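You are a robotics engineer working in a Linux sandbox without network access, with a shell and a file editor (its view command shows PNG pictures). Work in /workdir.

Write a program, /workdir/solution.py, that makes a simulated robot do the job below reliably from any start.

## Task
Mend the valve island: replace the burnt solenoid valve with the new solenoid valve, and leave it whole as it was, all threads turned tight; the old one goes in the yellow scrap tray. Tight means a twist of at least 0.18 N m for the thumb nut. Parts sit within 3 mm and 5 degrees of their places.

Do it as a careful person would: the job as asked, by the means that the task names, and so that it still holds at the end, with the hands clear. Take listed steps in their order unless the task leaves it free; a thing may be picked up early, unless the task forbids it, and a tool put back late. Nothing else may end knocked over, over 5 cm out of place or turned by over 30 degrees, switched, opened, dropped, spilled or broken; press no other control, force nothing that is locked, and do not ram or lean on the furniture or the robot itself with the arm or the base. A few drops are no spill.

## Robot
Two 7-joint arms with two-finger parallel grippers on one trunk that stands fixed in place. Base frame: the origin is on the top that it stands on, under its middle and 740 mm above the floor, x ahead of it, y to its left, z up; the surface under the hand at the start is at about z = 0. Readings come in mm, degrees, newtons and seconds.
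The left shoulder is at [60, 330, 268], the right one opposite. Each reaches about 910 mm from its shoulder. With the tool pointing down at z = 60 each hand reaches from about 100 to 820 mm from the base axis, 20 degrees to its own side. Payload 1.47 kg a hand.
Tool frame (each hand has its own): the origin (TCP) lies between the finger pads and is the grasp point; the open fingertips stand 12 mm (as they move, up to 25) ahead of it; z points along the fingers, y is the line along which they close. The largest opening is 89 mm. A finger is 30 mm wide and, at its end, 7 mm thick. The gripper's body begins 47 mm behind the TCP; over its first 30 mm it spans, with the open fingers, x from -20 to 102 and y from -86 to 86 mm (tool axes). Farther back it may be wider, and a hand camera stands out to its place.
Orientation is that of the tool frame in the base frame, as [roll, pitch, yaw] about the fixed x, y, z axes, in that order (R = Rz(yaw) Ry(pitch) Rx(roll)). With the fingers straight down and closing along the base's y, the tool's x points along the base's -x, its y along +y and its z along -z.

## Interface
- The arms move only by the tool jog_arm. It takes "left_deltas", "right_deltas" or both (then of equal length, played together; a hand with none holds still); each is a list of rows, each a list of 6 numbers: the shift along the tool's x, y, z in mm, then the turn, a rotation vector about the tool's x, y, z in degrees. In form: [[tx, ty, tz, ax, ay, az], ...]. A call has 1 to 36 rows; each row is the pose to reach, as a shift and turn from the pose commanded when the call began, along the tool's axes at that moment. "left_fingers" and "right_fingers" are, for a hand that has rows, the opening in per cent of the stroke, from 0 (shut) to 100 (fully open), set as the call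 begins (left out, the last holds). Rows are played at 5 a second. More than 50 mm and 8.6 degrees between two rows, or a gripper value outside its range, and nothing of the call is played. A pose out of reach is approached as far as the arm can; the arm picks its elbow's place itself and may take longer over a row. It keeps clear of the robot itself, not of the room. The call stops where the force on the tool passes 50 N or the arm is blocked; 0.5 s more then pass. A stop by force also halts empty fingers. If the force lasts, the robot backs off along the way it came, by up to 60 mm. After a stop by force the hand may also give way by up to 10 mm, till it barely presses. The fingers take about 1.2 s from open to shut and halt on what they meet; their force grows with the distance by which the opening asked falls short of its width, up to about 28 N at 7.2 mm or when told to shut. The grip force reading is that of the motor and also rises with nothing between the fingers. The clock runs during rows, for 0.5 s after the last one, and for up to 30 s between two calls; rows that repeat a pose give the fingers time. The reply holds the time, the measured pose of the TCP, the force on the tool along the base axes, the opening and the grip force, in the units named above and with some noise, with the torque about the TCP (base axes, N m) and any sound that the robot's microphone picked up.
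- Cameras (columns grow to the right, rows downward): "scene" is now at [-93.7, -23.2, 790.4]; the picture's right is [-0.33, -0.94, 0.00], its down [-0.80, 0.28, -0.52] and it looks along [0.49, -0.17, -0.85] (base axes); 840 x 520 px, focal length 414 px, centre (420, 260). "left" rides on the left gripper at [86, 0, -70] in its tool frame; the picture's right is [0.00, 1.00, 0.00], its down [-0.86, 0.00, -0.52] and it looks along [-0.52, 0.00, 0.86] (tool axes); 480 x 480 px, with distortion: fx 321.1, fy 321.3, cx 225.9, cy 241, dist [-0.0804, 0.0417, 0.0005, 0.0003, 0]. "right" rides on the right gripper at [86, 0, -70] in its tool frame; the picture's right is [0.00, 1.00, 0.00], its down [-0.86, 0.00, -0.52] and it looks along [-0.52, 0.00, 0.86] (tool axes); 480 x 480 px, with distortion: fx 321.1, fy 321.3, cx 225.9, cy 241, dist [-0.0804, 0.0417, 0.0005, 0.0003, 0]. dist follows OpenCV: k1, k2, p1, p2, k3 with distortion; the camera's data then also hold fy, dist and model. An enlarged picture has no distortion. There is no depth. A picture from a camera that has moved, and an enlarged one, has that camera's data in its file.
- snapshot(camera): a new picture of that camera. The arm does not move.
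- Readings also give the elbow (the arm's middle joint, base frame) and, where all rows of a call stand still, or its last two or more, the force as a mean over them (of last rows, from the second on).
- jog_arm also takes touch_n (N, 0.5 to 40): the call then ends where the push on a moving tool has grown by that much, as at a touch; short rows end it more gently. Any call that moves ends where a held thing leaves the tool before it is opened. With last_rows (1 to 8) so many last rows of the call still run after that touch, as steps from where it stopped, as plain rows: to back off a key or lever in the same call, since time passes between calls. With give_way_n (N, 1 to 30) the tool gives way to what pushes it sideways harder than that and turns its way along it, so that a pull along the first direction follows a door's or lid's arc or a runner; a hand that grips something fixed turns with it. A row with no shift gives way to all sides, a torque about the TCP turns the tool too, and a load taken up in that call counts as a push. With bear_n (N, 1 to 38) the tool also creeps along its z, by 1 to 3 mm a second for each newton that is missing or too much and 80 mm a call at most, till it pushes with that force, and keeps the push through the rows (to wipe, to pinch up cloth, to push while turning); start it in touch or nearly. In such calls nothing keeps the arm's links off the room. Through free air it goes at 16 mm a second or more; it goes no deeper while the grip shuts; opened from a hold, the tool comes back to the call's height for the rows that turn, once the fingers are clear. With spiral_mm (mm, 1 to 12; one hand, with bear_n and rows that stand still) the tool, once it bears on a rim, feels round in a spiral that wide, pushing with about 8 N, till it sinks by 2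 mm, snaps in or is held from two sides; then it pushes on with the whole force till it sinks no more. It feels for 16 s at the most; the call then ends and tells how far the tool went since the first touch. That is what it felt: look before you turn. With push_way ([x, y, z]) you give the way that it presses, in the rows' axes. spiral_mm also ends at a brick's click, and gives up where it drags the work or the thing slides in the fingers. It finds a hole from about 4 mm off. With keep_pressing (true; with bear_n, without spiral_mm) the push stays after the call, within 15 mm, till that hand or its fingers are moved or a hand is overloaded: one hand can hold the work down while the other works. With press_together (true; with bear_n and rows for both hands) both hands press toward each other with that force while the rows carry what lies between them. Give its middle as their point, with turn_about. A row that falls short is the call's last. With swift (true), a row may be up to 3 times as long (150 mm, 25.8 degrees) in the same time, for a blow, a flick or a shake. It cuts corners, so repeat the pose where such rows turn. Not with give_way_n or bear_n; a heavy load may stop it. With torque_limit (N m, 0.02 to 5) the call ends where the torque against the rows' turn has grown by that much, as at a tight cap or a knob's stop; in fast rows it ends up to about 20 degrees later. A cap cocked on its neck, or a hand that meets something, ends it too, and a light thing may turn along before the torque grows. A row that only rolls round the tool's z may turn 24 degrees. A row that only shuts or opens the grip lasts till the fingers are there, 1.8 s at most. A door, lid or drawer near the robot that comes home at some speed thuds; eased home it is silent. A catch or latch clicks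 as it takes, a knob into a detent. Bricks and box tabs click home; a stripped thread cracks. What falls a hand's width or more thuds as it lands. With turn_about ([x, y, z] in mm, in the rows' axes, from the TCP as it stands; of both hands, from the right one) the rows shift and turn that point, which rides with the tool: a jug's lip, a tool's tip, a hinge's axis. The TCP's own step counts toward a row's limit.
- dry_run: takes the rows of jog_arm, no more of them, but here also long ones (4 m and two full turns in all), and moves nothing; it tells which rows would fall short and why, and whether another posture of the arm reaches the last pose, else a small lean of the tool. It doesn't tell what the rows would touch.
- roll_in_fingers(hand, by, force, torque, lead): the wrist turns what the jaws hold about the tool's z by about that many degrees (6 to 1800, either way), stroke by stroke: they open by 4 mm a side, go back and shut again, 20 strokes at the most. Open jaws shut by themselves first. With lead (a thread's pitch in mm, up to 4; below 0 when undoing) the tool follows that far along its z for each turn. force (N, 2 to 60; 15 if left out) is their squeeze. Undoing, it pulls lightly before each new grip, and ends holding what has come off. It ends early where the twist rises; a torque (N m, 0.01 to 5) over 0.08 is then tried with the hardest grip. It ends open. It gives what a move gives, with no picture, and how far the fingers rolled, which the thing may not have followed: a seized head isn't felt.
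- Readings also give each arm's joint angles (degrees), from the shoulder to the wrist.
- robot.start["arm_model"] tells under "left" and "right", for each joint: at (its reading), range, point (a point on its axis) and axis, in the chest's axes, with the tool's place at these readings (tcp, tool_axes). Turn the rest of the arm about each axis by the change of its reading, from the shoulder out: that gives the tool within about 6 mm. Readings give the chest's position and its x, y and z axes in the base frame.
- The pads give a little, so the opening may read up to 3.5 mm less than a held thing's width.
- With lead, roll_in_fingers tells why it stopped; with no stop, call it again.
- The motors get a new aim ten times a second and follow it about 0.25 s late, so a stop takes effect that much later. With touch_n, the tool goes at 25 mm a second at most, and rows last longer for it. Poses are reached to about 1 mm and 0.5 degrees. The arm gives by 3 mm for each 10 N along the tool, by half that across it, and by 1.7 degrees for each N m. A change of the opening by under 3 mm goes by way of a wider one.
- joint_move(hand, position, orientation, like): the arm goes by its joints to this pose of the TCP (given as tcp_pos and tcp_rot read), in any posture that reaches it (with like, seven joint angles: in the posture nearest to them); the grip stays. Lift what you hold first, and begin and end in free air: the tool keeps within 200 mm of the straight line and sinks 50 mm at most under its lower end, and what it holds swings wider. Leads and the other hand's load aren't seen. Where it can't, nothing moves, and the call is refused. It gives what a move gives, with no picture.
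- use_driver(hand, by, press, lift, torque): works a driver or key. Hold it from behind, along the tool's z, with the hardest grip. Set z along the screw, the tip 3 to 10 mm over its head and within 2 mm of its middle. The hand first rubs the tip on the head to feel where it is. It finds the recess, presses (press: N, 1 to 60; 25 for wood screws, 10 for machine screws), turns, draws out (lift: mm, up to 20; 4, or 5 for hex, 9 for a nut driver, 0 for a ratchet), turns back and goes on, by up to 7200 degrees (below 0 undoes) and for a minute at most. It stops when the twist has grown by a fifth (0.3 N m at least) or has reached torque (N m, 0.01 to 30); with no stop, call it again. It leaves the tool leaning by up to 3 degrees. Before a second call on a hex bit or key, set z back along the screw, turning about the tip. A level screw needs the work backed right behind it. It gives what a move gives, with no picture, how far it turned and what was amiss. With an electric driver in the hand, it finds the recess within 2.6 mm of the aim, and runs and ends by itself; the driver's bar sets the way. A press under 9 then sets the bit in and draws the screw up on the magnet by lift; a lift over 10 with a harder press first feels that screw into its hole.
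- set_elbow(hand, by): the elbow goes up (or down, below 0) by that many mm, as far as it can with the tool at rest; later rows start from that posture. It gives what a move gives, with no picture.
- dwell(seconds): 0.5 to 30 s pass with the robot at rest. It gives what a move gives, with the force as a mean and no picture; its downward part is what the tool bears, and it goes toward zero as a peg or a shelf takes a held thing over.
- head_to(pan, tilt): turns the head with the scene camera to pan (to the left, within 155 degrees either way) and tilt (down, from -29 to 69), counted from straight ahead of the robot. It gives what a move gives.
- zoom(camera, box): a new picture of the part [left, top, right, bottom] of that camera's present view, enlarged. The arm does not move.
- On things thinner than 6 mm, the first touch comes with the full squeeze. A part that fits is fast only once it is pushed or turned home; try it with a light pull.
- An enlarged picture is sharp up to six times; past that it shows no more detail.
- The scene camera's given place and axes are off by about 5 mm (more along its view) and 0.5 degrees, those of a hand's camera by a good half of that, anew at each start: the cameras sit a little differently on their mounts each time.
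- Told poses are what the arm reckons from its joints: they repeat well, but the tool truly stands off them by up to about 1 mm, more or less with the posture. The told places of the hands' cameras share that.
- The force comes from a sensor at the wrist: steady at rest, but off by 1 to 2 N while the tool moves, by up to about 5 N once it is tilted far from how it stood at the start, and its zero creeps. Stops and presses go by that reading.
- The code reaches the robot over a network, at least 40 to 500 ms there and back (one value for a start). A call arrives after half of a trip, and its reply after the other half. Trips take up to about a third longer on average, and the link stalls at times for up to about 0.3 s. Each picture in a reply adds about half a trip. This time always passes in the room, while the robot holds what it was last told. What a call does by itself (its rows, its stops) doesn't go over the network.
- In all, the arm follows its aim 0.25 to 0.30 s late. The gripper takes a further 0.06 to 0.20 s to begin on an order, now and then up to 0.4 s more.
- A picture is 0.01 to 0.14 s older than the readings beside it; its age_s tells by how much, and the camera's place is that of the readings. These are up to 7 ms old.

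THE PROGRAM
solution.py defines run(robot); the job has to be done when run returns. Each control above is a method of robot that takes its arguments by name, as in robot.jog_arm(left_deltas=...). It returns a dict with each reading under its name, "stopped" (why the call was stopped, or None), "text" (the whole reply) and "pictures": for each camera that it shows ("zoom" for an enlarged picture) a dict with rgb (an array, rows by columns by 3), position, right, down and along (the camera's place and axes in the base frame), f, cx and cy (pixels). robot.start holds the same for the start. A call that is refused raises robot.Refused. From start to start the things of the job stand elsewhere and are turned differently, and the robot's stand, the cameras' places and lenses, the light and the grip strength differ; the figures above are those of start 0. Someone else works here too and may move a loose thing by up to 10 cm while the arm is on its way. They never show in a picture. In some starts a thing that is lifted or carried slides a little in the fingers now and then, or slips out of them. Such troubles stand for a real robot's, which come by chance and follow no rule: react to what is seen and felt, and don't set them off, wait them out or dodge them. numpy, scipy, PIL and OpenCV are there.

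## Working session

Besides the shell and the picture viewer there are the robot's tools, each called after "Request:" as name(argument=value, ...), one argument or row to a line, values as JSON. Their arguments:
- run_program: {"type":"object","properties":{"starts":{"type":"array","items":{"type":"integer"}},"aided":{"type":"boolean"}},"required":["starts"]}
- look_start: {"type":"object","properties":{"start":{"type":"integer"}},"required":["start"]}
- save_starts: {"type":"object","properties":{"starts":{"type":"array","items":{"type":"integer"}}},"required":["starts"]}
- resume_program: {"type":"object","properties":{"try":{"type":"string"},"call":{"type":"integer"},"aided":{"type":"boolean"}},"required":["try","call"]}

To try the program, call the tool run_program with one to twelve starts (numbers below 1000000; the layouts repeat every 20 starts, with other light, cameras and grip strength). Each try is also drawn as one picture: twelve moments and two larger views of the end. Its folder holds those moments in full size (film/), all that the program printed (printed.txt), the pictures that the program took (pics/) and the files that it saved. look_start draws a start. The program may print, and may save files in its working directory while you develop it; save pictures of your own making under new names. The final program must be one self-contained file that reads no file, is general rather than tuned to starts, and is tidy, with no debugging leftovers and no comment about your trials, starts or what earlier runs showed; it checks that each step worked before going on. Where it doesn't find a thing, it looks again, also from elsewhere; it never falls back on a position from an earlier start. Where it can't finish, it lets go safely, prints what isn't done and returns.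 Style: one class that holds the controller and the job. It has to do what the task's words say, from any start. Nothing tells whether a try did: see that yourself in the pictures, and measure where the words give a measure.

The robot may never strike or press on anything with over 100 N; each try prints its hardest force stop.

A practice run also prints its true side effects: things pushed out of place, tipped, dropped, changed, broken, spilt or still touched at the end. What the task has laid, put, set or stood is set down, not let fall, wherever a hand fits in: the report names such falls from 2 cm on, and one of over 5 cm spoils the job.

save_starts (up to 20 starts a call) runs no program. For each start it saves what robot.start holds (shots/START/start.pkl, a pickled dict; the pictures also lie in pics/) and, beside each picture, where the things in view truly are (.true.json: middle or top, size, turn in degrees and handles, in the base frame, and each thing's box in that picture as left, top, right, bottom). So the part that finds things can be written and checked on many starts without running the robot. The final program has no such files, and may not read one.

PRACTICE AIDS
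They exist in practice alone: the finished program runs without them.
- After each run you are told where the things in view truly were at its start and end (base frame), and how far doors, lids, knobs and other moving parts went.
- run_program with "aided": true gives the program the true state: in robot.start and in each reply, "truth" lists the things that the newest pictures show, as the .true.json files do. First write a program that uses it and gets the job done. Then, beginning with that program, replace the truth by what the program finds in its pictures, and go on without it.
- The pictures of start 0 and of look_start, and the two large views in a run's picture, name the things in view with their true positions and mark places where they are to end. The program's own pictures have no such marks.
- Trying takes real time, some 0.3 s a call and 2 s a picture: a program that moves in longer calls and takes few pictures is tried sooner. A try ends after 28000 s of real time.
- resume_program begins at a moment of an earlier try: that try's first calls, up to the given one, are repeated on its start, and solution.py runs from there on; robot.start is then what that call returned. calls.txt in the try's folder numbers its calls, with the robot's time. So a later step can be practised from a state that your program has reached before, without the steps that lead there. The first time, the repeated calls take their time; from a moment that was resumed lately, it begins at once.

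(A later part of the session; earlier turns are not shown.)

```bash
cd /workdir && cat src/b_motion.py
```

```text
class ValveIslandMender:
    """The controller and the job.

    A step that cannot be done raises RuntimeError; a part that leaves the fingers raises InterruptedError.
    """

    def __init__(self, robot):
        self.robot = robot
        self.reading = dict(robot.start)
        self.aim = {hand: self.tool(hand) for hand in HANDS}        # the commanded poses
        self.mount = {camera: np.eye(4) for camera in (*HANDS, "scene")}    # how each camera is off its told pose
        self.lenses = {camera: self.make_view(picture) for camera, picture in robot.start["pictures"].items()}
        for hand in HANDS:
            self.lenses[hand]["camera"] = inv(self.tool(hand)) @ self.lenses[hand]["camera"]
        self.hand = self.worker = HANDS[0]      # the hand now in use, and the one that works on the island
        self.island = np.eye(4)
        self.lies = {}                          # the pose of each thing that is not in the hand
        self.homes = {}                         # the pose of each part in its seat
        self.held, self.grip, self.width = None, np.eye(4), 0.0
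        self.cells, self.bare = None, None      # a grid over the table, and where it was seen to be empty
        self.sides = {}                         # from which side each part was gripped in its seat
        self.turns = {}                         # how far each nut was turned to come off

    # ------------------------------------------------------------------ moving

    def call(self, control, **arguments):
        reply = getattr(self.robot, control)(**arguments)
        self.reading.update(reply)
        return reply

    def read(self, name):
        return np.array(self.reading[f"{self.hand}_{name}"], float)

    def tool(self, hand=None):
        """The measured pose of a hand."""
        hand = hand or self.hand
        pose = frame(*self.reading[hand + "_tcp_pos"])
        pose[:3, :3] = Rotation.from_euler("xyz", self.reading[hand + "_tcp_rot"], degrees=True).as_matrix()
        return pose

    def rows(self, poses):
        return {self.hand + "_deltas": [unframe(inv(self.aim[self.hand]) @ pose).tolist() for pose in poses]}

    def play(self, poses, opening=None, **options):
        """Take the tool through these poses, with the fingers at an opening. Tells whether nothing stopped it."""
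        if opening is not None:
            options[self.hand + "_fingers"] = float(np.clip((opening + 0.6) / 0.9, 0, 100)) if opening else 0
        for first in range(0, len(poses), 36):
            part = poses[first:first + 36]
            reply = self.call("jog_arm", **self.rows(part), **options)
            short = "out of reach" in reply["text"]
            self.aim[self.hand] = self.tool() if short or reply["stopped"] or "bear_n" in options else part[-1]
            self.check_held()
            if short:
                raise RuntimeError("the arm cannot reach its goal")
            if reply["stopped"]:
                return False
        return True

    def line(self, goal, step=40.0):
        start = self.aim[self.hand]
        way = unframe(inv(start) @ goal)
        count = int(max(norm(way[:3]) / step, norm(way[3:]) / 8)) + 1
        return [start @ frame(*way * share) for share in np.arange(1, count + 1) / count]

    def move(self, goal, step=40.0, opening=None):
        """Go straight to a pose through free air."""
        if not self.play(self.line(goal, step) + [goal], opening):
            raise RuntimeError("the hand met something on its way")

    def feel(self, by, force, step=2.0):
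        """Go up or down until the push has grown by a force. Tells whether it has."""
        start = self.aim[self.hand]
        goal = raised(start, by)
        if self.play(self.line(goal, step) + [goal], touch_n=force):
            return False
        self.aim[self.hand] = raised(start, self.tool()[2, 3] - start[2, 3])
        return True

    def weigh(self, by):
        """Go up or down a little, and tell how much the upward force on the tool has grown."""
        before = self.read("ft_force")[2]
        goal = raised(self.aim[self.hand], by)
        self.play(self.line(goal, 2.0) + [goal] * 3)
        return self.read("ft_force")[2] - before

    def fingers(self, opening):
        self.play([self.aim[self.hand]], opening)

    def check_held(self):
        if self.held and self.read("opening") < self.width - 5:
            name, self.held = self.held, None
            self.lies[name] = self.tool() @ self.grip
            raise InterruptedError(f"the {name} slipped out of the fingers")

    def travel(self, goal):
        """Go to a pose by the lowest way that is clear: straight up, across by the joints, straight down."""
        start = self.aim[self.hand]
        for height in (0, 70, 95, 115, 135, 160, 200, 260, 340, 450):
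            first, last = (raised(pose, max(0.0, height - pose[2, 3])) for pose in (start, goal))
            ends = self.posture(first, self.read("joint angles")), self.posture(last)
            if ends[0] is not None and ends[1] is not None and all(
                    self.clearance(angles) > (14 if self.held else 8) for angles in np.linspace(*ends, 16)):
                break
        else:
            raise RuntimeError("no clear way for the arm")
        if first[2, 3] > start[2, 3]:
            self.move(first)
        self.swing(last, ends[1])
        if last[2, 3] > goal[2, 3]:
            self.move(goal)

    def swing(self, goal, angles):
        """Go to a pose by the joints."""
        turn = Rotation.from_matrix(goal[:3, :3]).as_euler("xyz", degrees=True)
        try:
            reply = self.call("joint_move", hand=self.hand, position=goal[:3, 3].tolist(),
                              orientation=turn.tolist(), like=angles.tolist())
        except self.robot.Refused as refusal:
            raise RuntimeError(f"the arm cannot go there ({refusal})") from None
        self.aim[self.hand] = self.tool() if reply["stopped"] else goal
        self.check_held()
        if reply["stopped"]:
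            raise RuntimeError("the hand met something on its way")

    def park(self, hand):
        """Draw a hand up high toward the place where it began, out of the way and out of the head's view."""
        self.hand = hand
        way = (self.robot.start[hand + "_tcp_pos"] - self.base()) * [1, 1, 0]
        goal = frame(*self.base() + 280 * way / norm(way) + [0, 0, 590])
        if self.lies:
            self.travel(goal @ frame(rz=bearing(way)) @ DOWN)
        else:
            goal[:3, :3] = self.aim[hand][:3, :3]
            self.move(goal, 48)

    # ------------------------------------------------------------------ the arms and the room around them

    def base(self, hand=None):
        return np.array(self.robot.start["arm_model"][hand or self.hand]["point"][0]) * [1, 1, 0]

    def azimuth(self, pose):
        return bearing(pose[:3, 3] - self.base())

    def links(self, hand, angles):
        """The tool's pose, and each joint's place and axis, at these joint angles."""
        arm = self.robot.start["arm_model"][hand]
        pose = frame(*self.robot.start["chest position"])
        places, axes = [], []
        for place, axis, turn in zip(np.array(arm["point"]), np.array(arm["axis"]), angles - arm["at"]):
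            places.append(apply(pose, place))
            axes.append(pose[:3, :3] @ axis)
            spin = frame(0, 0, 0, *axis * turn)
            spin[:3, 3] = place - spin[:3, :3] @ place
            pose = pose @ spin
        tool = frame(*arm["tcp"])
        tool[:3, :3] = np.transpose(arm["tool_axes"])
        return pose @ tool, np.array(places), np.array(axes)

    def posture(self, goal, near=None):
        """Joint angles that reach a pose, or None: those nearest to some given ones, else with the elbow on top."""
        arm = self.robot.start["arm_model"][self.hand]
        sense, azimuth = np.sign(arm["axis"][0][2]), self.azimuth(goal @ frame(z=-200))
        angles = near
        if near is None:
            angles = np.array([sense * azimuth, -20, 0, 130, 0, 70, sense * wrap(azimuth - bearing(goal[:3, 0]))])
        for _ in range(40):
            tool, places, axes = self.links(self.hand, angles)
            error = np.r_[(goal - tool)[:3, 3] / 200, np.radians(unframe(goal @ inv(tool))[3:])]
            if norm(error) < 2e-3:
                low, high = np.transpose(arm["range"])
                turned = near is None and abs(angles[6]) > WRIST_TURN + 4
                return None if turned or np.any(angles < low + 2) or np.any(angles > high - 2) else angles
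            slopes = np.vstack([np.cross(axes, tool[:3, 3] - places).T / 200, axes.T])
            slopes[:, 2] *= near is not None
            step = slopes.T @ np.linalg.solve(slopes @ slopes.T + 1e-4 * np.eye(6), error)
            angles = angles + np.degrees(step) * min(1.0, 0.3 / np.abs(step).max())
        return None

    def bulk(self, hand, angles, opening, laden=False):
        """Spheres that cover an arm: its column, its links, and its hand with what that holds."""
        tool, places, axes = self.links(hand, angles)
        shoulder, elbow, wrist = places[1], places[3], places[4]
        column = np.vstack([beads(self.base(hand), shoulder, 55), beads(shoulder, shoulder - 80 * axes[1], 55, 2)])
        links = np.vstack([beads(shoulder - 40 * axes[1], elbow, 62), beads(elbow, wrist, 55, 7)])
        half, tip = opening / 2, self.tip_reach(opening)
        side = np.array([(10, half + 3, tip - 5, 5), (-10, half + 3, tip - 5, 5), (7, half + 6, tip - 22, 9),
                         (-7, half + 6, tip - 22, 9), (0, half + 14, -35, 16), (0, half + 22, -62, 22), (78, 22, -72, 26)])
        gripper = np.vstack([side, side * [1, -1, 1, 1], beads((0, 0, -105), (0, 0, -250), 52, 4)])
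        if laden and self.held:
            outline = corners(SHAPES[self.held])
            low, high = outline.min(0), outline.max(0)
            load = np.vstack([beads((low[0], y, z), (high[0], y, z), 0, 11)
                              for y in np.linspace(low[1], high[1], 3) for z in (low[2], high[2])])
            gripper = np.vstack([gripper, np.c_[apply(self.grip, load[:, :3]), load[:, 3]]])
        gripper[:, :3] = apply(tool, gripper[:, :3])
        return column, links, gripper

    def gaps(self, points, name):
        """How far each point is from a thing."""
        local = apply(inv(self.lies[name]), points)
        return np.min([norm(local - np.clip(local, mark.min(0), mark.max(0)), axis=-1)
                       for _, mark, solid in SHAPES[name] if solid], axis=0)

    def clearance(self, angles, opening=None, without=None, laden=True):
        """How near the arm in use comes, at these joint angles, to the things or to the rest of the robot."""
        other = HANDS[self.hand == HANDS[0]]
        column, links, gripper = self.bulk(self.hand, angles, opening or self.read("opening"), laden)
        robot = np.vstack([*self.bulk(other, np.array(self.reading[other + "_joint angles"]), 89),
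                           beads((0, 0, 20), (0, 0, 110), 52, 3),
                           beads((0, 0, 120), self.lenses["scene"]["camera"][:3, 3], 22, 20)])
        arm = np.vstack([links, gripper])
        gaps = [(norm(mine[:, None, :3] - theirs[:, :3], axis=2) - mine[:, 3:] - theirs[:, 3]).min()
                for mine, theirs in ((arm, robot), (gripper, column))]
        return min(gaps + [(self.gaps(arm[:, :3], name) - arm[:, 3]).min() for name in self.lies if name != without])

    def room(self, pose, opening=None, without=None, laden=True):
        """The clearance of the arm with the tool at a pose; far below zero if it cannot get there."""
        angles = self.posture(pose)
        return -999.0 if angles is None else self.clearance(angles, opening, without, laden)
```

```bash
cd /workdir && cat src/c_vision.py src/d_find.py
```

```text
    # ------------------------------------------------------------------ seeing

    def make_view(self, picture, hand=None):
        """A picture with its camera's pose, its colour channels and the fingers in it."""
        rgb = cv2.GaussianBlur(picture["rgb"].astype(np.float32), (0, 0), 1.0)
        tint = rgb / (rgb.mean(2, keepdims=True) + 1)
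        greyish = np.ptp(tint, axis=2) < 0.45
        if greyish.mean() > 0.1:
            rgb /= np.maximum(np.median(tint[greyish], axis=0), 0.5)
        r, g, b = rgb.transpose(2, 0, 1)
        top = rgb.max(2) + 20
        light = np.log(rgb.mean(2) + 15)
        light = (light - np.median(light)) / 0.5
        channels = np.dstack([(np.minimum(r, g) - b) / top / 0.3, (r - np.maximum(g, b)) / top / 0.4,
                              (b - np.maximum(r, (r + g) / 2)) / top / 0.3, light])
        channels[..., :3] = np.maximum(channels[..., :3], 0)
        told = np.eye(4)
        axes = np.array([picture["right"], picture["down"], picture["along"]]).T
        told[:3, :3], told[:3, 3] = Rotation.from_matrix(axes).as_matrix(), picture["position"]
        view = {"told": told, "camera": told @ self.mount[hand or "scene"], "f": picture["f"], "centre": np.array([picture["cx"], picture["cy"]]),
                "channels": channels.astype(np.float32), "size": np.array(rgb.shape[1::-1]), "hiding": []}
        if hand:
            half = self.reading[hand + "_opening"] / 2
            tip = self.tip_reach(2 * half)
            fingers = [((-16, half, tip - 44), (16, half + 8, tip + 1)), ((-11, half, -60), (11, half + 15, tip - 9)),
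                       ((-12, half, -60), (12, half + 50, tip - 38))]
            view["hiding"] = [(self.tool(hand) @ side, np.array(box, float))
                              for side in (np.eye(4), frame(rz=180)) for box in fingers]
        return view

    @staticmethod
    def project(view, points):
        """The pixels of points that are given in the camera's frame."""
        return view["centre"] + view["f"] * points[..., :2] / np.maximum(points[..., 2:], 1.0)

    @staticmethod
    def cast(view, pixels, height):
        """Where the rays through these pixels come down to a height."""
        flat = (np.asarray(pixels, float) - view["centre"]) / view["f"]
        rays = np.concatenate([flat, np.ones_like(flat[..., :1])], -1) @ view["camera"][:3, :3].T
        eye = view["camera"][:3, 3]
        return eye + rays * (height - eye[2]) / np.minimum(rays[..., 2:], -1e-3)

    @staticmethod
    def sample(view, pixels):
        """The channels at these pixels."""
        flat = pixels.reshape(-1, 2).astype(np.float32)
        count = len(flat)
        flat = np.resize(flat, (count // 512 + 1, 512, 2))
        values = cv2.remap(view["channels"], flat, None, cv2.INTER_LINEAR, borderMode=cv2.BORDER_REPLICATE)
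        return values.reshape(-1, 4)[:count].reshape(*pixels.shape[:-1], 4)

    @staticmethod
    def in_picture(view, pixels, margin=3):
        return np.all((pixels > margin) & (pixels < view["size"] - 1 - margin), axis=-1)

    @staticmethod
    def behind(points, eye, box):
        """Which of the points a box hides from the eye, all in the box's frame."""
        way = eye - points
        way[np.abs(way) < 1e-9] = 1e-9
        ends = (box[:, None] - points) / way
        return np.maximum(ends.min(0).max(1), 0) < np.minimum(ends.max(0).min(1), 1)

    def outline(self, view, shape, pose):
        """Visible points on the outlines of a shape's marks, with their outward normals and hues."""
        to_camera = inv(view["camera"]) @ pose
        found = []
        for index, (hue, points, _) in enumerate(shape):
            seen = apply(to_camera, points)
            if seen[:, 2].min() < 15:
                continue
            pixels = self.project(view, seen)
            hull = cv2.convexHull(pixels.astype(np.float32), returnPoints=False)[:, 0]
            sides = pixels[np.roll(hull, -1)] - pixels[hull]
            lengths = np.maximum(norm(sides, axis=1), 1e-6)
            total = lengths.sum()
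            count = int(np.clip(total / 8, 12, 64))
            along = (np.arange(count) + 0.5) * total / count
            side = np.searchsorted(np.cumsum(lengths), along)
            share = ((along - np.cumsum(lengths)[side]) / lengths[side] + 1)[:, None]
            places = points[hull[side]] * (1 - share) + points[np.roll(hull, -1)[side]] * share
            normals = sides[side][:, ::-1] * [1, -1] / lengths[side, None]
            found.append(np.c_[places, normals, np.full(count, hue), np.full(count, index)])
        found = np.vstack(found + [np.zeros((0, 7))])
        places = found[:, :3]
        keep = self.in_picture(view, self.project(view, apply(to_camera, places)))
        for index, (_, points, solid) in enumerate(shape):
            if solid:
                box = np.array([points.min(0) + 0.6, points.max(0) - 0.6])
                keep &= (found[:, 6] == index) | ~self.behind(places, inv(to_camera)[:3, 3], box)
        for place, box in view["hiding"]:
            keep &= ~self.behind(apply(inv(place) @ pose, places), apply(inv(place), view["camera"][:3, 3]), box)
        return places[keep], found[keep, 3:5], found[keep, 5].astype(int)

    def edges(self, view, shape, pose, reach):
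        """For each outline point the best edge within reach (mm) of it, and how clear that edge is."""
        places, normals, hues = self.outline(view, shape, pose)
        seen = apply(inv(view["camera"]) @ pose, places)
        pixels = self.project(view, seen)
        scale = view["f"] / seen[:, 2]
        steps = np.linspace(-1, 1, 41)
        offsets = steps * np.maximum(reach * scale, 2.0)[:, None]
        gap = np.maximum(2.0, 0.15 * reach * scale)[:, None]
        inner, outer = (self.sample(view, pixels[:, None] + normals[:, None] * (offsets + sign * gap)[..., None])
                        for sign in (-1, 1))
        drop = inner - outer
        drop = np.dstack([drop, -drop[..., LIGHT], norm(drop * [0.7, 0.7, 0.7, 1.5], axis=2)])
        drop = drop[np.arange(len(hues)), :, hues]
        strength = np.tanh(np.maximum(drop, 0) / 0.8) * np.exp(-0.7 * steps ** 2)
        peak = strength.argmax(1)
        near = np.abs(offsets - np.take_along_axis(offsets, peak[:, None], 1)) <= 1.5 * gap
        weights = near * np.maximum(drop - 0.6 * np.take_along_axis(drop, peak[:, None], 1), 0) + 1e-9
        offset = (weights * offsets).sum(1) / weights.sum(1)
        return {"places": places, "normals": normals, "hues": hues, "scale": scale, "miss": offset / scale,
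                "pixels": pixels + normals * offset[:, None],
                "clear": np.clip(np.take_along_axis(drop, peak[:, None], 1)[:, 0] / 0.3, 0, 1)}

    def fit(self, views, shape, model, spread, reaches=(4, 2.5, 1.5, 0.8)):
        """Fit model(x, view) -> (pose of the shape, pose of the camera) to the edges in the views.

        spread is how far each of x is expected to lie from zero. Returns x and the share
        of the outline that the pictures bear out.
        """
        spread = np.array(spread, float)
        x = np.zeros(len(spread))

        def measure(reach):
            poses = [model(x, view) for view in views]
            return [self.edges({**view, "camera": camera}, shape, pose, reach)
                    for view, (pose, camera) in zip(views, poses)]

        def misfit(x, found, soft):
            rows = []
            for view, edge in zip(views, found):
                pose, camera = model(x, view)
                gap = self.project(view, apply(inv(camera) @ pose, edge["places"])) - edge["pixels"]
                gap = (gap * edge["normals"]).sum(1) / edge["scale"] / soft
                rows.append(edge["clear"] * np.sign(gap) * np.sqrt(np.log1p(gap ** 2)))
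            return np.concatenate(rows + [x / spread])

        for reach in reaches:
            x = least_squares(misfit, x, args=(measure(reach), reach / 4), x_scale=spread, max_nfev=12).x
        found = measure(1.5 * reaches[-1])
        borne = np.concatenate([edge["clear"] * (np.abs(edge["miss"]) < 0.8 * reaches[-1]) for edge in found])
        return x, borne.sum() / (len(borne) + 10)

    def fit_flat(self, view, shape, guess, reaches=(4, 2.5, 1.5, 0.8)):
        """Refine the pose of a shape that may only have been pushed and turned on its support."""
        def model(x, view):
            return frame(*guess[:3, 3]) @ frame(x[0], x[1], rz=x[2]) @ frame(*-guess[:3, 3]) @ guess, view["camera"]
        x, score = self.fit([view], shape, model, (10, 10, 10), reaches)
        return model(x, view)[0], score

    def fit_free(self, view, shape, guess, axes, spread, reaches=(4, 2.5, 1.5, 0.8)):
        """Refine a pose by shifts along and turns about the given axes."""
        def model(x, view):
            return axes @ frame(*x) @ inv(axes) @ guess, view["camera"]
        x, score = self.fit([view], shape, model, spread, reaches)
        return model(x, view)[0], score

    @staticmethod
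    def patches(view, hue):
        """The patches of a hue, as (middle, number of pixels)."""
        _, _, stats, middles = cv2.connectedComponentsWithStats((view["channels"][..., hue] > 0.55).astype(np.uint8))
        return [(middle, count) for middle, count in zip(middles[1:], stats[1:, 4]) if count >= 6]

    def guesses(self, view, shape, rest, around, radius, count):
        """The likeliest poses of a resting shape: one of its coloured marks is laid on a patch of that hue."""
        shape = moved(shape, rest)
        probes = []
        for hue, points, _ in shape:
            middle = points.mean(0)
            spokes = (points - middle)[::max(1, len(points) // 12)]
            outside = spokes * [1, 1, 0] * (1 + 7 / np.maximum(norm(spokes[:, :2], axis=1, keepdims=True), 1))
            weight = np.sqrt(np.ptp(points, axis=0).max()) * (1.0 if hue <= BLUE else 0.3)
            if hue != ANY and middle[2] > 8:
                probes.append((hue, middle + np.array([0.4 * spokes, 0.8 * spokes, outside]), weight))
        turns = np.arange(0, 360, 2.0)
        spins = Rotation.from_euler("z", turns[:, None], degrees=True).as_matrix()
        patches = {hue: self.patches(view, hue) for hue in (YELLOW, RED, BLUE)}
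        ranked = []
        for hue, points, _ in shape:
            middle, sizes = points.mean(0), np.sort(np.ptp(points, axis=0))
            for pixel, pixel_count in patches.get(hue, []) if sizes[1] > 10 else []:
                place = self.cast(view, pixel, middle[2])
                area = pixel_count * (apply(inv(view["camera"]), place)[2] / view["f"]) ** 2
                if not 0.15 < area / (sizes[1] * sizes[2]) < 3 or norm((place - around)[:2]) > radius + norm(middle[:2]):
                    continue
                origins = place - spins @ middle
                score = np.zeros(len(turns))
                for kind, spots, weight in probes:
                    spots = origins[:, None, None] + np.einsum("tij,knj->tkni", spins, spots)
                    pixels = self.project(view, apply(inv(view["camera"]), spots))
                    value = self.sample(view, pixels)[..., min(kind, LIGHT)] * (-1 if kind == DARK else 1)
                    value = np.where(self.in_picture(view, pixels), np.clip(value, 0, 1), 0.2)
                    score += weight * value.mean(2) @ [0.5, 0.5, -0.7]
                score[norm((origins - around)[:, :2], axis=1) > radius] = -1
                for _ in range(4):
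                    best = score.argmax()
                    if score[best] > 0:
                        ranked.append((score[best], frame(*origins[best], rz=turns[best]) @ rest))
                    score[np.abs(wrap(turns - turns[best])) < 25] = -1
        kept = []
        for _, pose in sorted(ranked, key=lambda entry: -entry[0]):
            if len(kept) < count and all(norm(unframe(inv(other) @ pose)) > 6 for other in kept):
                kept.append(pose)
        return kept

    @staticmethod
    def tip_reach(opening):
        """How far the fingertips stand ahead of the TCP."""
        return np.interp(opening, (0, 20, 40, 62, 89), (24.6, 25.2, 24.0, 20.4, 12.4))

    def look(self, name=None, pose=None, margin=12.0, camera=None):
        """A new view from the hand in use or from the head: enlarged round a thing, if one is named."""
        camera = camera or self.hand
        hand = camera if camera in HANDS else None
        lens = self.lenses[camera]
        box = np.r_[0, 0, lens["size"]]
        if name:
            eye = self.tool(hand) @ lens["camera"] if hand else lens["camera"]
            seen = apply(inv(eye) @ pose, corners(SHAPES[name]))
            pixels = np.clip(self.project(lens, seen), 0, lens["size"])
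            half = np.ptp(pixels, axis=0).max() / 2 + margin * lens["f"] / max(seen[:, 2].mean(), 50)
            half = np.clip(half, 45, lens["size"].min() / 2)
            middle = np.clip((pixels.min(0) + pixels.max(0)) / 2, half, lens["size"] - half)
            box = np.r_[middle - half, middle + half]
        reply = self.call("zoom", camera=camera, box=[int(edge) for edge in box])
        view = self.make_view(reply["pictures"]["zoom"], hand)
        if self.held and name != self.held:
            view["hiding"] += [(self.tool() @ self.grip, np.array([points.min(0) - 1, points.max(0) + 1]))
                               for _, points, solid in SHAPES[self.held] if solid]
        return view

    # ------------------------------------------------------------------ finding

    def recognise(self, name, camera, around, radius):
        """Look for a thing on the table, and closer at each likely place. Returns its pose, or None."""
        shape, tried = SHAPES[name], []
        reaches = (25, 20, 12, 6, 4) if name == "tray" else (10, 6, 3, 2, 1.8 if camera == "scene" else 1.2)
        for guess in self.guesses(self.look(camera=camera), shape, np.eye(4), around, radius, 30):
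            place = guess[:3, 3]
            if len(tried) == 4 or any(norm(place - other) < 30 for other in tried) or self.taken(name, guess):
                continue
            tried.append(place)
            view = self.look(name, guess, 40, camera)
            fits = [self.fit_flat(view, shape, pose, reaches)
                    for pose in [guess] + self.guesses(view, shape, np.eye(4), place, 40, 4)]
            pose, score = max(fits, key=lambda fit: fit[1])
            if score > (0.35 if name == "island" else 0.55) and not self.taken(name, pose):
                return pose
        return None

    def taken(self, name, pose):
        """Whether another thing is known to be there."""
        middle = apply(pose, corners(SHAPES[name]).mean(0))
        return any(self.gaps(middle, other) < 3 for other in self.lies if other != name)

    def viewpoints(self, place):
        """Bring cameras to bear on a place and then on all of the table, naming each when it is ready."""
        if place is not None:
            for heading, lean in itertools.product((0, 60, -60, 120, -120), (10, -20, 35)):
                spot = frame(*place[:2], rz=bearing(place - self.base()) + heading)
                pose = spot @ frame(ry=-lean) @ frame(z=230) @ DOWN
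                if self.room(pose) > 15:
                    self.travel(pose)
                    yield self.hand
                    break
        yield "scene"
        for turn in (0, -50, 50, -100, 100):
            if self.overlook(turn):
                yield self.hand
        self.park(self.hand)
        yield "scene"

    def overlook(self, turn):
        """Hold the hand's camera high over the table, so far round from the island. Tells whether that is possible."""
        pose = frame(*self.base(), rz=self.azimuth(self.island) + turn) @ frame(330, 0, 310, ry=-20) @ DOWN
        clear = self.room(pose) > 20
        if clear:
            self.travel(pose)
        return clear

    def search(self, name):
        """Find a thing that is not where it was thought to be, or whose place is not known yet."""
        place = self.lies[name][:3, 3] if name in self.lies else None
        for camera in self.viewpoints(place):
            pose = self.recognise(name, camera, self.island[:3, 3], 800)
            if pose is not None:
                self.lies[name] = pose
                return
        raise RuntimeError(f"the {name} is nowhere to be seen")

    def find_island(self):
        """Find the island from the head, turning the head if it does not show."""
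        for pan in (None, 0, -40, 40):
            if pan is not None:
                self.call("head_to", pan=pan, tilt=55)
                self.lenses["scene"] = self.make_view(self.call("snapshot", camera="scene")["pictures"]["scene"])
            pose = self.recognise("island", "scene", np.zeros(3), 1000)
            if pose is not None:
                self.set_island(pose)
                return
        raise RuntimeError("the valve island is nowhere to be seen")

    def set_island(self, pose):
        self.island = self.lies["manifold"] = pose
        self.homes = {name: pose @ home for name, home in HOMES.items()}
        self.lies.update(self.homes)

    def find_leaflet(self, view):
        """Find the leaflet that leans behind the island, by its light face against the table."""
        across, up = np.linspace(-200, 200, 14), np.linspace(15, 150, 5)
        rim = np.vstack([np.c_[across, 0 * across, 0 * across, 0 * across, 0 * across, -np.ones(14)]]
                        + [np.c_[0 * up + 210 * side, 0 * up, up, 0 * up + side, 0 * up, 0 * up] for side in (-1, 1)])
        pairs = np.array([rim[:, :3] - 8 * rim[:, 3:], rim[:, :3] + 8 * rim[:, 3:]])
        leans = [frame(rz=turn) @ frame(rx=-27) for turn in range(-30, 31, 3)]
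        places = np.array(list(itertools.product(range(-300, 301, 10), range(90, 301, 10), [0])))
        points = np.array([apply(lean, pairs) for lean in leans])[:, None] + places[:, None, None]
        pixels = self.project(view, apply(inv(view["camera"]) @ self.island, points))
        light = self.sample(view, pixels)[..., LIGHT]
        contrast = np.clip(light[:, :, 0] - light[:, :, 1], -0.3, 0.8).mean(2)
        turn, place = np.unravel_index(contrast.argmax(), contrast.shape)
        if contrast.max() > 0.3:
            guess = self.island @ frame(*places[place]) @ leans[turn]
            self.lies["leaflet"] = self.fit_flat(view, SHAPES["leaflet"], guess, (12, 8))[0]

    def note_table(self, view):
        """Mark the cells that look like the table round the island as bare."""
        seen = apply(inv(view["camera"]), self.cells)
        pixels = self.project(view, seen)
        shown = self.in_picture(view, pixels) & (seen[..., 2] > 50)
        colour = self.sample(view, pixels)
        known = shown & (self.bare if self.bare.any() else np.abs(self.gaps(self.cells, "manifold") - 70) < 40)
        if known.sum() > 30:
            self.bare |= shown & np.all(np.abs(colour - np.median(colour[known], axis=0)) < [0.3, 0.3, 0.3, 0.6], axis=-1)

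    def calibrate(self):
        """Look at the island from several sides, and work out its pose and the hand camera's true place."""
        stations = [(180, -10, 29, 200, "bridge"), (180, 0, 29, 135, "bridge"), (180, -112, 0, 150, NUTS[0]),
                    (90, 0, 20, 190, "bridge"), (-90, 0, 38, 190, "bridge"),
                    (0, 112, 0, 150, NUTS[1]), (0, 0, 29, 135, "bridge"), (0, 10, 29, 200, "bridge")]
        views = []
        for heading, x, y, z, name in stations:
            pose = self.island @ frame(x, y, z, rz=heading) @ DOWN
            if self.room(pose) < 8:
                continue
            self.travel(pose)
            views.append(self.look(name, self.homes[name], 25 if not views else 8))
            if len(views) == 1:
                guesses = [self.island] + self.guesses(views[0], SHAPES["island"], np.eye(4), self.island[:3, 3], 70, 3)
                fits = [self.fit_flat(views[0], SHAPES["island"], guess, (10, 6, 3, 1.5)) for guess in guesses]
                self.set_island(max(fits, key=lambda fit: fit[1])[0])

        def model(x, view):
            return self.island @ frame(x[6], x[7], rz=x[8]), view["told"] @ frame(*x[:6])

        x, score = self.fit(views, SHAPES["island"], model, (3, 3, 3, 0.3, 0.3, 0.3, 10, 10, 3), (8, 6, 4, 2.5, 1.5, 0.8, 0.8))
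        if len(views) < 4 or score < LIKELY:
            raise RuntimeError("the valve island cannot be measured")
        self.mount[self.hand] = frame(*x[:6])
        self.set_island(model(x, views[0])[0])

    def survey(self):
        """Learn where everything is."""
        for hand in HANDS:
            self.park(hand)
        self.find_island()
        self.hand = self.worker = min(HANDS, key=lambda hand: norm(self.base(hand) - self.island[:3, 3]))
        grid = np.mgrid[-600:601:10, -380:301:10, 0:1][..., 0].transpose(1, 2, 0)
        self.cells, self.bare = apply(self.island, grid), np.zeros(grid.shape[:2], bool)
        view = self.look(camera="scene")
        self.find_leaflet(view)
        self.note_table(view)
        for name in ("new valve", "tray"):
            pose = self.recognise(name, "scene", self.island[:3, 3], 800)
            if pose is not None:
                self.lies[name] = pose
        glimpsed = self.island
        self.calibrate()
        shift = frame(*(self.island - glimpsed)[:3, 3])
        self.mount["scene"] = inv(view["told"]) @ shift @ view["told"]
        self.cells = apply(shift, self.cells)
        self.lies.update({name: shift @ self.lies[name] for name in ("leaflet", "new valve", "tray") if name in self.lies})
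        for turn in (-45, 45):
            if self.overlook(turn):
                self.note_table(self.look())
        for name in ("new valve", "tray"):
            if name not in self.lies:
                self.search(name)

    def find_burnt_valve(self):
        """Find the one valve in the row that is not blue, and its seat."""
        for heading, x in ((0, 0), (180, 0), (0, 30), (180, -30)):
            self.travel(self.island @ frame(x, 5, 150, rz=heading) @ DOWN)
            view = self.look("valve row", self.island)
            row = self.fit_free(view, SHAPES["valve row"], self.island, self.island, (1, 1, 0.01, 0.01, 0.01, 0.05))[0]
            tops = np.array([[(x + dx, y, 58) for dx in (-5, 0, 5) for y in (-12, -4, 4, 12)] for x in SLOTS])
            blue = np.median(self.sample(view, self.project(view, apply(inv(view["camera"]) @ row, tops)))[..., BLUE], axis=1)
            if np.sum(blue < 0.4 * np.median(blue)) == 1:
                home = row @ frame(SLOTS[blue.argmin()], 12, 25)
                self.lies["burnt valve"] = self.homes["burnt valve"] = self.homes["new valve"] = home
                return
        raise RuntimeError("no valve looks burnt")
```

```bash
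cd /workdir && cat src/e_job.py src/z_dev.py
```

```text
    # ------------------------------------------------------------------ handling

    def grasp(self, name, pose, turn, lean=0):
        """The tool's pose for a grip on a part: turned about the upright, and leaning with the camera up."""
        return pose @ frame(z=GRIPS[name][0] - 14, rz=turn) @ frame(ry=-lean) @ frame(z=14) @ DOWN

    def choose_grasp(self, name):
        """The best way to take a loose part: (hand, turn, lean, width, whether it can be fitted as so held)."""
        pose, options = self.lies[name], []
        turns = (0, 180) if name in ("bridge", "bar") else (0, 180, 90, 270)
        for hand, turn, lean in itertools.product(HANDS, turns, (0, 15, -15, 30, -30)):
            across = "valve" in name and turn in (90, 270)
            fit = hand == self.worker and not across and (lean == 0 or lean == 15 and "valve" in name)
            cost = abs(lean) / 8 + 10 * (not fit) + 2 * (hand != self.worker) + (turn != self.sides.get(name, turn))
            options.append((cost, hand, turn, lean, 20 if across else GRIPS[name][1], fit))
        best, merit = None, -np.inf
        for cost, self.hand, turn, lean, width, fit in sorted(options):
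            if 15 - cost <= merit:
                break
            grasp = self.grasp(name, pose, turn, lean)
            room = self.room(grasp, width + 14, name)
            if room > 0 and min(room, 15) - cost > merit and self.room(raised(grasp, HOVER), 89, name) > 0:
                best, merit = (self.hand, turn, lean, width, fit), min(room, 15) - cost
        return best

    def use(self, hand):
        """Go on with a hand; the one used till now is parked if it is the other."""
        if hand != self.hand:
            self.park(self.hand)
            self.hand = hand

    def close_on(self, name, grasp, width, gap):
        """From above, go down round a part and grip it. Tells whether it is held."""
        above = raised(grasp, self.aim[self.hand][2, 3] - grasp[2, 3])
        self.move(above, opening=width + gap)
        if not self.feel(grasp[2, 3] - above[2, 3], 6, 5):
            self.fingers(0)
            if abs(self.read("opening") - width) < 3.6:
                pose, score = self.fit_flat(self.look(name, self.lies[name]), SHAPES[name], self.lies[name])
                if score > LIKELY:
                    self.lies[name] = pose
                self.held, self.width, self.grip = name, width, inv(self.tool()) @ self.lies.pop(name)
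                return True
            self.fingers(width + gap)
        self.move(above)
        return False

    def pick(self, name):
        """Take a loose part from the table. Tells whether it can be fitted as it is held."""
        for _ in range(8):
            used = self.hand
            choice = self.choose_grasp(name)
            self.hand = used
            if choice is None:
                raise RuntimeError(f"no hand can get at the {name}")
            hand, turn, lean, width, fit = choice
            self.use(hand)
            believed = self.lies[name]
            self.travel(raised(self.grasp(name, believed, turn, lean), HOVER))
            pose, score = self.fit_flat(self.look(name, believed, 25), SHAPES[name], believed, (12, 8, 4, 2.5, 1.5, 0.8))
            if score < LIKELY:
                self.search(name)
                continue
            self.lies[name] = pose
            if norm(unframe(inv(believed) @ pose)[:5 if name in NUTS else 6]) > 8:
                continue
            if self.close_on(name, self.grasp(name, pose, turn, lean), width, 14):
                self.move(raised(self.aim[self.hand], 25))
                return fit
        raise RuntimeError(f"the {name} cannot be gripped")

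    def regard(self):
        """Measure how the held part now sits in the fingers."""
        believed = self.tool() @ self.grip
        view = self.look(self.held, believed, 15)
        pose, score = self.fit_free(view, SHAPES[self.held], believed, self.tool() @ frame(z=18),
                                    (3, 0.3, 3, 0.3, 5, 0.3), (8, 4, 2.5, 1.5, 0.8))
        if score > LIKELY:
            self.grip = inv(self.tool()) @ pose

    def release(self, gap):
        """Open the fingers and draw them up off the part."""
        name, self.held = self.held, None
        self.lies[name] = self.tool() @ self.grip
        self.fingers(self.width + gap)
        self.move(raised(self.aim[self.hand], HOVER))

    def set_down(self, pose):
        """Stand the held part at a pose, by touch."""
        name = self.held
        for _ in range(3):
            self.travel(raised(pose, 20) @ inv(self.grip))
            self.regard()
            self.move(raised(pose, 12) @ inv(self.grip))
            if self.feel(-20, 3) and (self.tool() @ self.grip)[2, 3] < pose[2, 3] + 4:
                self.release(12)
                self.lies[name] = pose
                return
        raise RuntimeError(f"the {name} cannot be set down")

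    def put_aside(self):
        """Stand the held part on the nearest bare place where the working hand can take it again."""
        name, used = self.held, self.hand
        free = self.bare.copy()
        for other in self.lies:
            free &= self.gaps(self.cells + [0, 0, 10], other) > (35 if other == "new valve" else 5)
        size = (np.ptp(corners(SHAPES[name]), axis=0)[:2] + 2 * (45 if "valve" in name else 25)) // 20 * 2 + 1
        free = cv2.erode(free.astype(np.uint8), np.ones(size.astype(int), np.uint8), borderValue=0) > 0
        places = self.cells[free & (norm(self.cells - self.base(self.worker), axis=-1) > 235)]
        yaw = bearing(self.island[:3, 0])
        for place in places[np.argsort(norm(places - self.tool()[:3, 3], axis=1))][::3]:
            for turn in (0, 180) if name in NUTS or "valve" in name else (0,):
                pose = frame(*place, rz=yaw + turn)
                rooms = [self.room(pose @ inv(self.grip), self.width + 14, None, False)]
                self.hand = self.worker
                rooms.append(max(self.room(self.grasp(name, pose, side), GRIPS[name][1] + 14, None, False) for side in (0, 180)))
                self.hand = used
                if min(rooms) > 18:
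                    return self.set_down(pose)
        raise RuntimeError(f"there is no room for the {name}")

    def carry(self, name, deliver, take=None):
        """Take a part and deliver it; if it slips out on the way, take it up from where it fell."""
        for _ in range(8):
            try:
                if take:
                    take, first = None, take
                    first(name)
                elif not self.pick(name) and deliver != self.put_aside:
                    self.put_aside()
                    continue
                return deliver()
            except InterruptedError as slip:
                print(slip)
                self.move(raised(self.aim[self.hand], 30), opening=89)
                self.search(name)
        raise RuntimeError(f"the {name} cannot be carried")

    # ------------------------------------------------------------------ work on the island

    def grip_seated(self, name, turn):
        """Grip a part in its seat, and note just where that seat is."""
        for _ in range(3):
            grasp = self.grasp(name, self.homes[name], turn)
            self.travel(raised(grasp, 35))
            if self.close_on(name, grasp, GRIPS[name][1], 7):
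                self.homes[name] = self.tool() @ self.grip
                return
        raise RuntimeError(f"the {name} cannot be gripped in its seat")

    def pull_out(self, name):
        """Draw a part straight up out of its seat."""
        turn = min((0, 180), key=lambda turn: abs(wrap(bearing(self.island[:3, 0]) + turn - self.azimuth(self.homes[name]))))
        self.sides[name] = turn
        self.grip_seated(name, turn)
        if self.feel(GRIPS[name][2] + 12, 35, 5):
            raise RuntimeError(f"the {name} does not come out")
        self.move(raised(self.aim[self.hand], max(0.0, 100 - (self.tool() @ self.grip)[2, 3])))
        self.regard()

    def height_over(self, home):
        return (self.tool() @ self.grip)[2, 3] - home[2, 3]

    def enter(self, home, depth):
        """Bring the held part over its seat and feel it down by at least a depth past the first meeting."""
        entry = GRIPS[self.held][2]
        for attempt in range(5):
            self.travel(raised(home, max(entry + 8, 96 - home[2, 3])) @ inv(self.grip))
            self.regard()
            self.move(raised(home, self.height_over(home)) @ inv(self.grip))
            if not self.feel(entry + 3 - self.height_over(home), 5, 5):
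                self.feel(-entry - 5, 4)
            if attempt and entry - depth < self.height_over(home) < entry + 3:
                down = inv(self.aim[self.hand])[:3, :3] @ [0, 0, -1]
                self.play([self.aim[self.hand]] * 2, bear_n=8, spiral_mm=2 + attempt, push_way=down.tolist())
            if self.height_over(home) < entry - depth:
                return
        raise RuntimeError(f"the {self.held} does not go into its seat")

    def plug_in(self):
        """Push the held valve or bridge home, and try it with a light pull."""
        name = self.held
        home = self.homes[name]
        for force in (20, 26, 32):
            self.enter(home, 2.5)
            self.feel(-self.height_over(home) - force / 2.5, force)
            self.play([raised(self.aim[self.hand], self.tool()[2, 3] - self.aim[self.hand][2, 3] + 0.5)] * 3)
            if self.weigh(1.5) < -2:
                self.weigh(-4)
                self.release(7)
                self.lies[name] = home
                return
        raise RuntimeError(f"the {name} does not snap home")

    def lay_bar(self):
        self.enter(self.homes["bar"], 17)
        self.release(7)
        self.lies["bar"] = self.homes["bar"]

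    def scrap(self):
        """Set the held valve down in the middle of the tray."""
        for _ in range(4):
            tray = self.lies["tray"]
            poses = [tray @ frame(z=TRAY_FLOOR, rz=turn) for turn in range(0, 360, 30)]
            pose = max(poses, key=lambda pose: min(40, self.room(raised(pose, 40) @ inv(self.grip), None, "tray")))
            self.travel(raised(pose, 110) @ inv(self.grip))
            seen, score = self.fit_flat(self.look("tray", tray, 30), SHAPES["tray"], tray, (20, 12, 6, 4))
            if score < LIKELY:
                self.search("tray")
                continue
            del self.lies["tray"]
            try:
                return self.set_down(seen @ inv(tray) @ pose)
            finally:
                self.lies["tray"] = seen
        raise RuntimeError("the tray cannot be found")

    # ------------------------------------------------------------------ the thumb nuts

    def stroke_ends(self, name):
        """The least and the greatest heading for turning a nut at which opening fingers miss the post beside it."""
        azimuth = self.azimuth(self.homes[name])
        post = bearing(self.island[:3, :3] @ [-17 * np.sign(HOMES[name][0, 3]), 20, 0])
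        return [next(azimuth + sense * turn for turn in range(WRIST_TURN - 4, 60, -2)
                     if not 32 < abs(wrap(2 * (azimuth + sense * turn + 90 - post))) < 94) for sense in (-1, 1)]

    def over_nut(self, name, heading, rise):
        """The tool's pose on a nut that has risen so far from its seat."""
        return frame(*self.homes[name][:3, 3] + [0, 0, GRIPS[name][0] + rise], rz=heading) @ DOWN

    def roll(self, name, start, end, rise, step=23.0):
        count = int(abs(end - start) / step) + 1
        return [self.over_nut(name, heading, rise) for heading in np.linspace(start, end, count + 1)]

    def wind_back(self, name, end, rise):
        """Open the fingers and turn the wrist to a heading, high enough to pass the post."""
        azimuth = self.azimuth(self.homes[name])
        start = azimuth + wrap(bearing(self.aim[self.hand][:3, 0]) - azimuth)
        rows = [self.aim[self.hand]] + self.roll(name, start, end, max(rise, 3.5)) + [self.over_nut(name, end, rise)]
        if not self.play(rows, GRIPS[name][1] + 7):
            raise RuntimeError("the hand met something on its way")

    def unscrew(self, name):
        """Turn a nut off, stroke by stroke, till a light pull lifts it."""
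        low, high = self.stroke_ends(name)
        self.grip_seated(name, low - bearing(self.homes[name][:3, 0]))
        self.homes[name] = frame(*self.homes[name][:3, 3], rz=bearing(self.island[:3, 0]))
        self.held, rise = None, 0.0
        for stroke in range(18):
            lead = PITCH * (high - low) / 360
            if stroke:
                self.wind_back(name, low, rise)
            if not self.play([self.aim[self.hand]] + self.roll(name, low, high, rise + lead / 2), 0):
                raise RuntimeError(f"the {name} does not turn")
            rise += lead
            if abs(self.read("opening") - GRIPS[name][1]) > 3.6:
                raise RuntimeError(f"the {name} is not between the fingers")
            if rise > 5 and self.weigh(3) > -2.5:
                self.turns[name] = rise / PITCH
                self.held, self.grip = name, inv(self.grasp(name, np.eye(4), 0))
                if not self.feel(16, 8, 4):
                    self.move(raised(self.aim[self.hand], 12))
                    return
                self.held = None
        raise RuntimeError(f"the {name} does not come off")

    def screw_on(self):
        """Set the held nut on its stud and turn it down till it is tight."""
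        name = self.held
        low, high = self.stroke_ends(name)
        self.grip = self.grip @ frame(rz=bearing(inv(self.grip)[:3, 0]))
        self.enter(frame(*self.homes[name][:3, 3], rz=high), 5)
        rise = self.tool()[2, 3] - self.over_nut(name, 0, 0)[2, 3] - 1.2
        self.held, self.lies[name], limit = None, self.homes[name], None
        for stroke in range(26):
            if stroke:
                self.wind_back(name, high, rise)
            if limit is None:
                rise = max(0.0, rise - PITCH * (high - low) / 360)
                if not self.play([self.aim[self.hand]] + self.roll(name, high, low, rise + 0.3), 0, torque_limit=0.1):
                    limit = TIGHT
            elif self.play([self.aim[self.hand]] + self.roll(name, high, high - 100, rise, 3.0), 0, torque_limit=limit):
                limit = max(0.22, limit - 0.015)
            else:
                print(f"{name}: twist {abs(self.read('ft_torque')[2]):.2f} N m")
                self.wind_back(name, bearing(self.aim[self.hand][:3, 0]), HOVER / 2)
                return
        raise RuntimeError(f"the {name} does not get tight")

    # ------------------------------------------------------------------ the job

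    def let_go(self):
        """Set down what is held, if that can be done, and draw the open hand up."""
        try:
            if self.held:
                self.put_aside()
        except (RuntimeError, InterruptedError) as trouble:
            print(trouble)
        self.held = None
        self.fingers(min(89.0, self.read("opening") + 8))
        self.play(self.line(raised(self.aim[self.hand], max(0.0, 220 - self.aim[self.hand][2, 3]))))

    def mend(self):
        steps = [("look round", self.survey),
                 ("take the contact bridge off", lambda: self.carry("bridge", self.put_aside, self.pull_out)),
                 ("take the nut at A off", lambda: self.carry(NUTS[0], self.put_aside, self.unscrew)),
                 ("take the nut at E off", lambda: self.carry(NUTS[1], self.put_aside, self.unscrew)),
                 ("take the clamp bar off", lambda: self.carry("bar", self.put_aside, self.pull_out)),
                 ("find the burnt valve", self.find_burnt_valve),
                 ("put the burnt valve in the tray", lambda: self.carry("burnt valve", self.scrap, self.pull_out)),
                 ("plug the new valve in", lambda: self.carry("new valve", self.plug_in)),
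                 ("lay the clamp bar on", lambda: self.carry("bar", self.lay_bar)),
                 ("tighten the nut at A", lambda: self.carry(NUTS[0], self.screw_on)),
                 ("tighten the nut at E", lambda: self.carry(NUTS[1], self.screw_on)),
                 ("plug the contact bridge on", lambda: self.carry("bridge", self.plug_in))]
        for index, (words, step) in enumerate(steps):
            try:
                step()
            except (RuntimeError, self.robot.Refused) as trouble:
                print(f"Stopped: {trouble}. Not done: {'; '.join(words for words, _ in steps[index:])}.")
                break
            print("Done:", words)
        self.let_go()


def run(robot):
    ValveIslandMender(robot).mend()


# ================= development wrapper (not part of the final program)
import pickle, sys, time, traceback
np.set_printoptions(precision=2, suppress=True, linewidth=200)
TRUE = {"bridge": "contact bridge", "bar": "clamp bar", "new valve": "new solenoid valve", "burnt valve": "burnt solenoid valve",
        NUTS[0]: "thumb nut", NUTS[1]: "thumb nut", "tray": "scrap tray", "island": "clamp bar"}


class Dev(ValveIslandMender):
    n = 0
    def __init__(s, robot):
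        s.log = open("log.txt", "w", buffering=1); s.last_pic = None; s.last_name = None; s.k = 0
        super().__init__(robot)
    def loc(s, pose):
        u = inv(s.island) @ pose
        return f"{u[:3, 3].round(1)} h{bearing(u[:3, 0]):.1f} t{np.degrees(np.arccos(min(1, abs(u[2, 2])))):.1f}"
    def call(s, control, **a):
        who = "/".join(f.name for f in traceback.extract_stack()[:-1] if f.name not in ("<module>", "run", "mend", "<lambda>", "play", "carry", "run_path", "_run_module_code", "_run_code", "_run_module_as_main"))
        s.n += 1
        try:
            r = super().call(control, **a)
        except Exception as e:
            s.log.write(f"#{s.n} {who} {control} REFUSED {e}\n"); raise
        if control in ("zoom", "snapshot"):
            p = dict(next(iter(r["pictures"].values()))); c = a["camera"]
            p.update(tool=s.tool(c) if c in HANDS else None, opening=s.reading.get(c + "_opening"), mount=s.mount[c], truth=r.get("truth"),
                     lies=dict(s.lies), held=s.held, grip=s.grip, island=s.island)
            s.last_pic = p; s.k = 0
            ok, p2 = cv2.imencode(".png", p["rgb"]); pickle.dump({**p, "rgb": p2}, open(f"v{s.n:03d}.pkl", "wb"))
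            s.log.write(f"#{s.n} {who} {c} {a.get('box')}\n")
        else:
            extra = " | ".join(l for l in r["text"].split("\n") if l and not l.startswith(("left_", "right_", "clock", "chest", "head", "truth")) and "allow a turn" not in l)
            o = {k.split("_")[-1] if "fingers" in k else k: (round(v, 2) if isinstance(v, float) else v) for k, v in a.items() if "deltas" not in k and k not in ("position", "orientation", "like", "hand", "push_way")}
            s.log.write(f"#{s.n} t{r['clock']:.0f} {who} {s.hand[0]} {o or ''} {s.loc(s.tool())} F{(s.island[:3, :3].T @ s.read('ft_force')).round(1)} Tz{s.read('ft_torque')[2]} op{s.read('opening')} {extra[:170]}\n")
        return r
    def note(s, view, shape, guess, pose, score, kind):
        name = next((k for k, v in SHAPES.items() if v is shape), "?")
        t = [np.array(t["centre"]) for t in (s.last_pic or {}).get("truth") or [] if t["name"] == TRUE.get(name)]
        c = corners(shape); mid = apply(pose, (c.min(0) + c.max(0)) / 2) if name != "island" else apply(pose, [0, 0, 69])
        err = f" err{(s.island[:3, :3].T @ min((mid - x for x in t), key=norm)).round(1)}" if t else ""
        s.log.write(f"     {kind} {name} {score:.2f} d{unframe(inv(guess) @ pose).round(1)} at {s.loc(pose)}{err}\n")
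        s.k += 1
        if s.k == 1 or score > s.best:
            s.best = score
            im = s.last_pic["rgb"][:, :, ::-1].copy()
            e = s.edges(view, shape, pose, 1.2); px = s.project(view, apply(inv(view["camera"]) @ pose, e["places"]))
            for q, c, m in zip(px, e["clear"], e["miss"]):
                cv2.circle(im, (int(q[0] * 16), int(q[1] * 16)), 20, (0, 255, 0) if c > .5 and abs(m) < .64 else (255, 0, 255), -1, cv2.LINE_AA, 4)
            cv2.putText(im, f"{s.n} {name} {score:.2f}", (5, 20), 0, .6, (0, 0, 255), 2); cv2.imwrite(f"f{s.n:03d}.jpg", im)
    def fit_flat(s, view, shape, guess, *a):
        pose, score = super().fit_flat(view, shape, guess, *a); s.note(view, shape, guess, pose, score, "flat"); return pose, score
    def fit_free(s, view, shape, guess, *a):
        pose, score = super().fit_free(view, shape, guess, *a); s.note(view, shape, guess, pose, score, "free"); return pose, score
    def calibrate(s):
        super().calibrate(); s.log.write(f"     mount {unframe(s.mount[s.hand])} island {unframe(s.island)}\n")
    def choose_grasp(s, name):
        r = super().choose_grasp(name); s.log.write(f"     grasp {name} {r}\n"); return r


def run(robot):
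    Dev(robot).mend()
```

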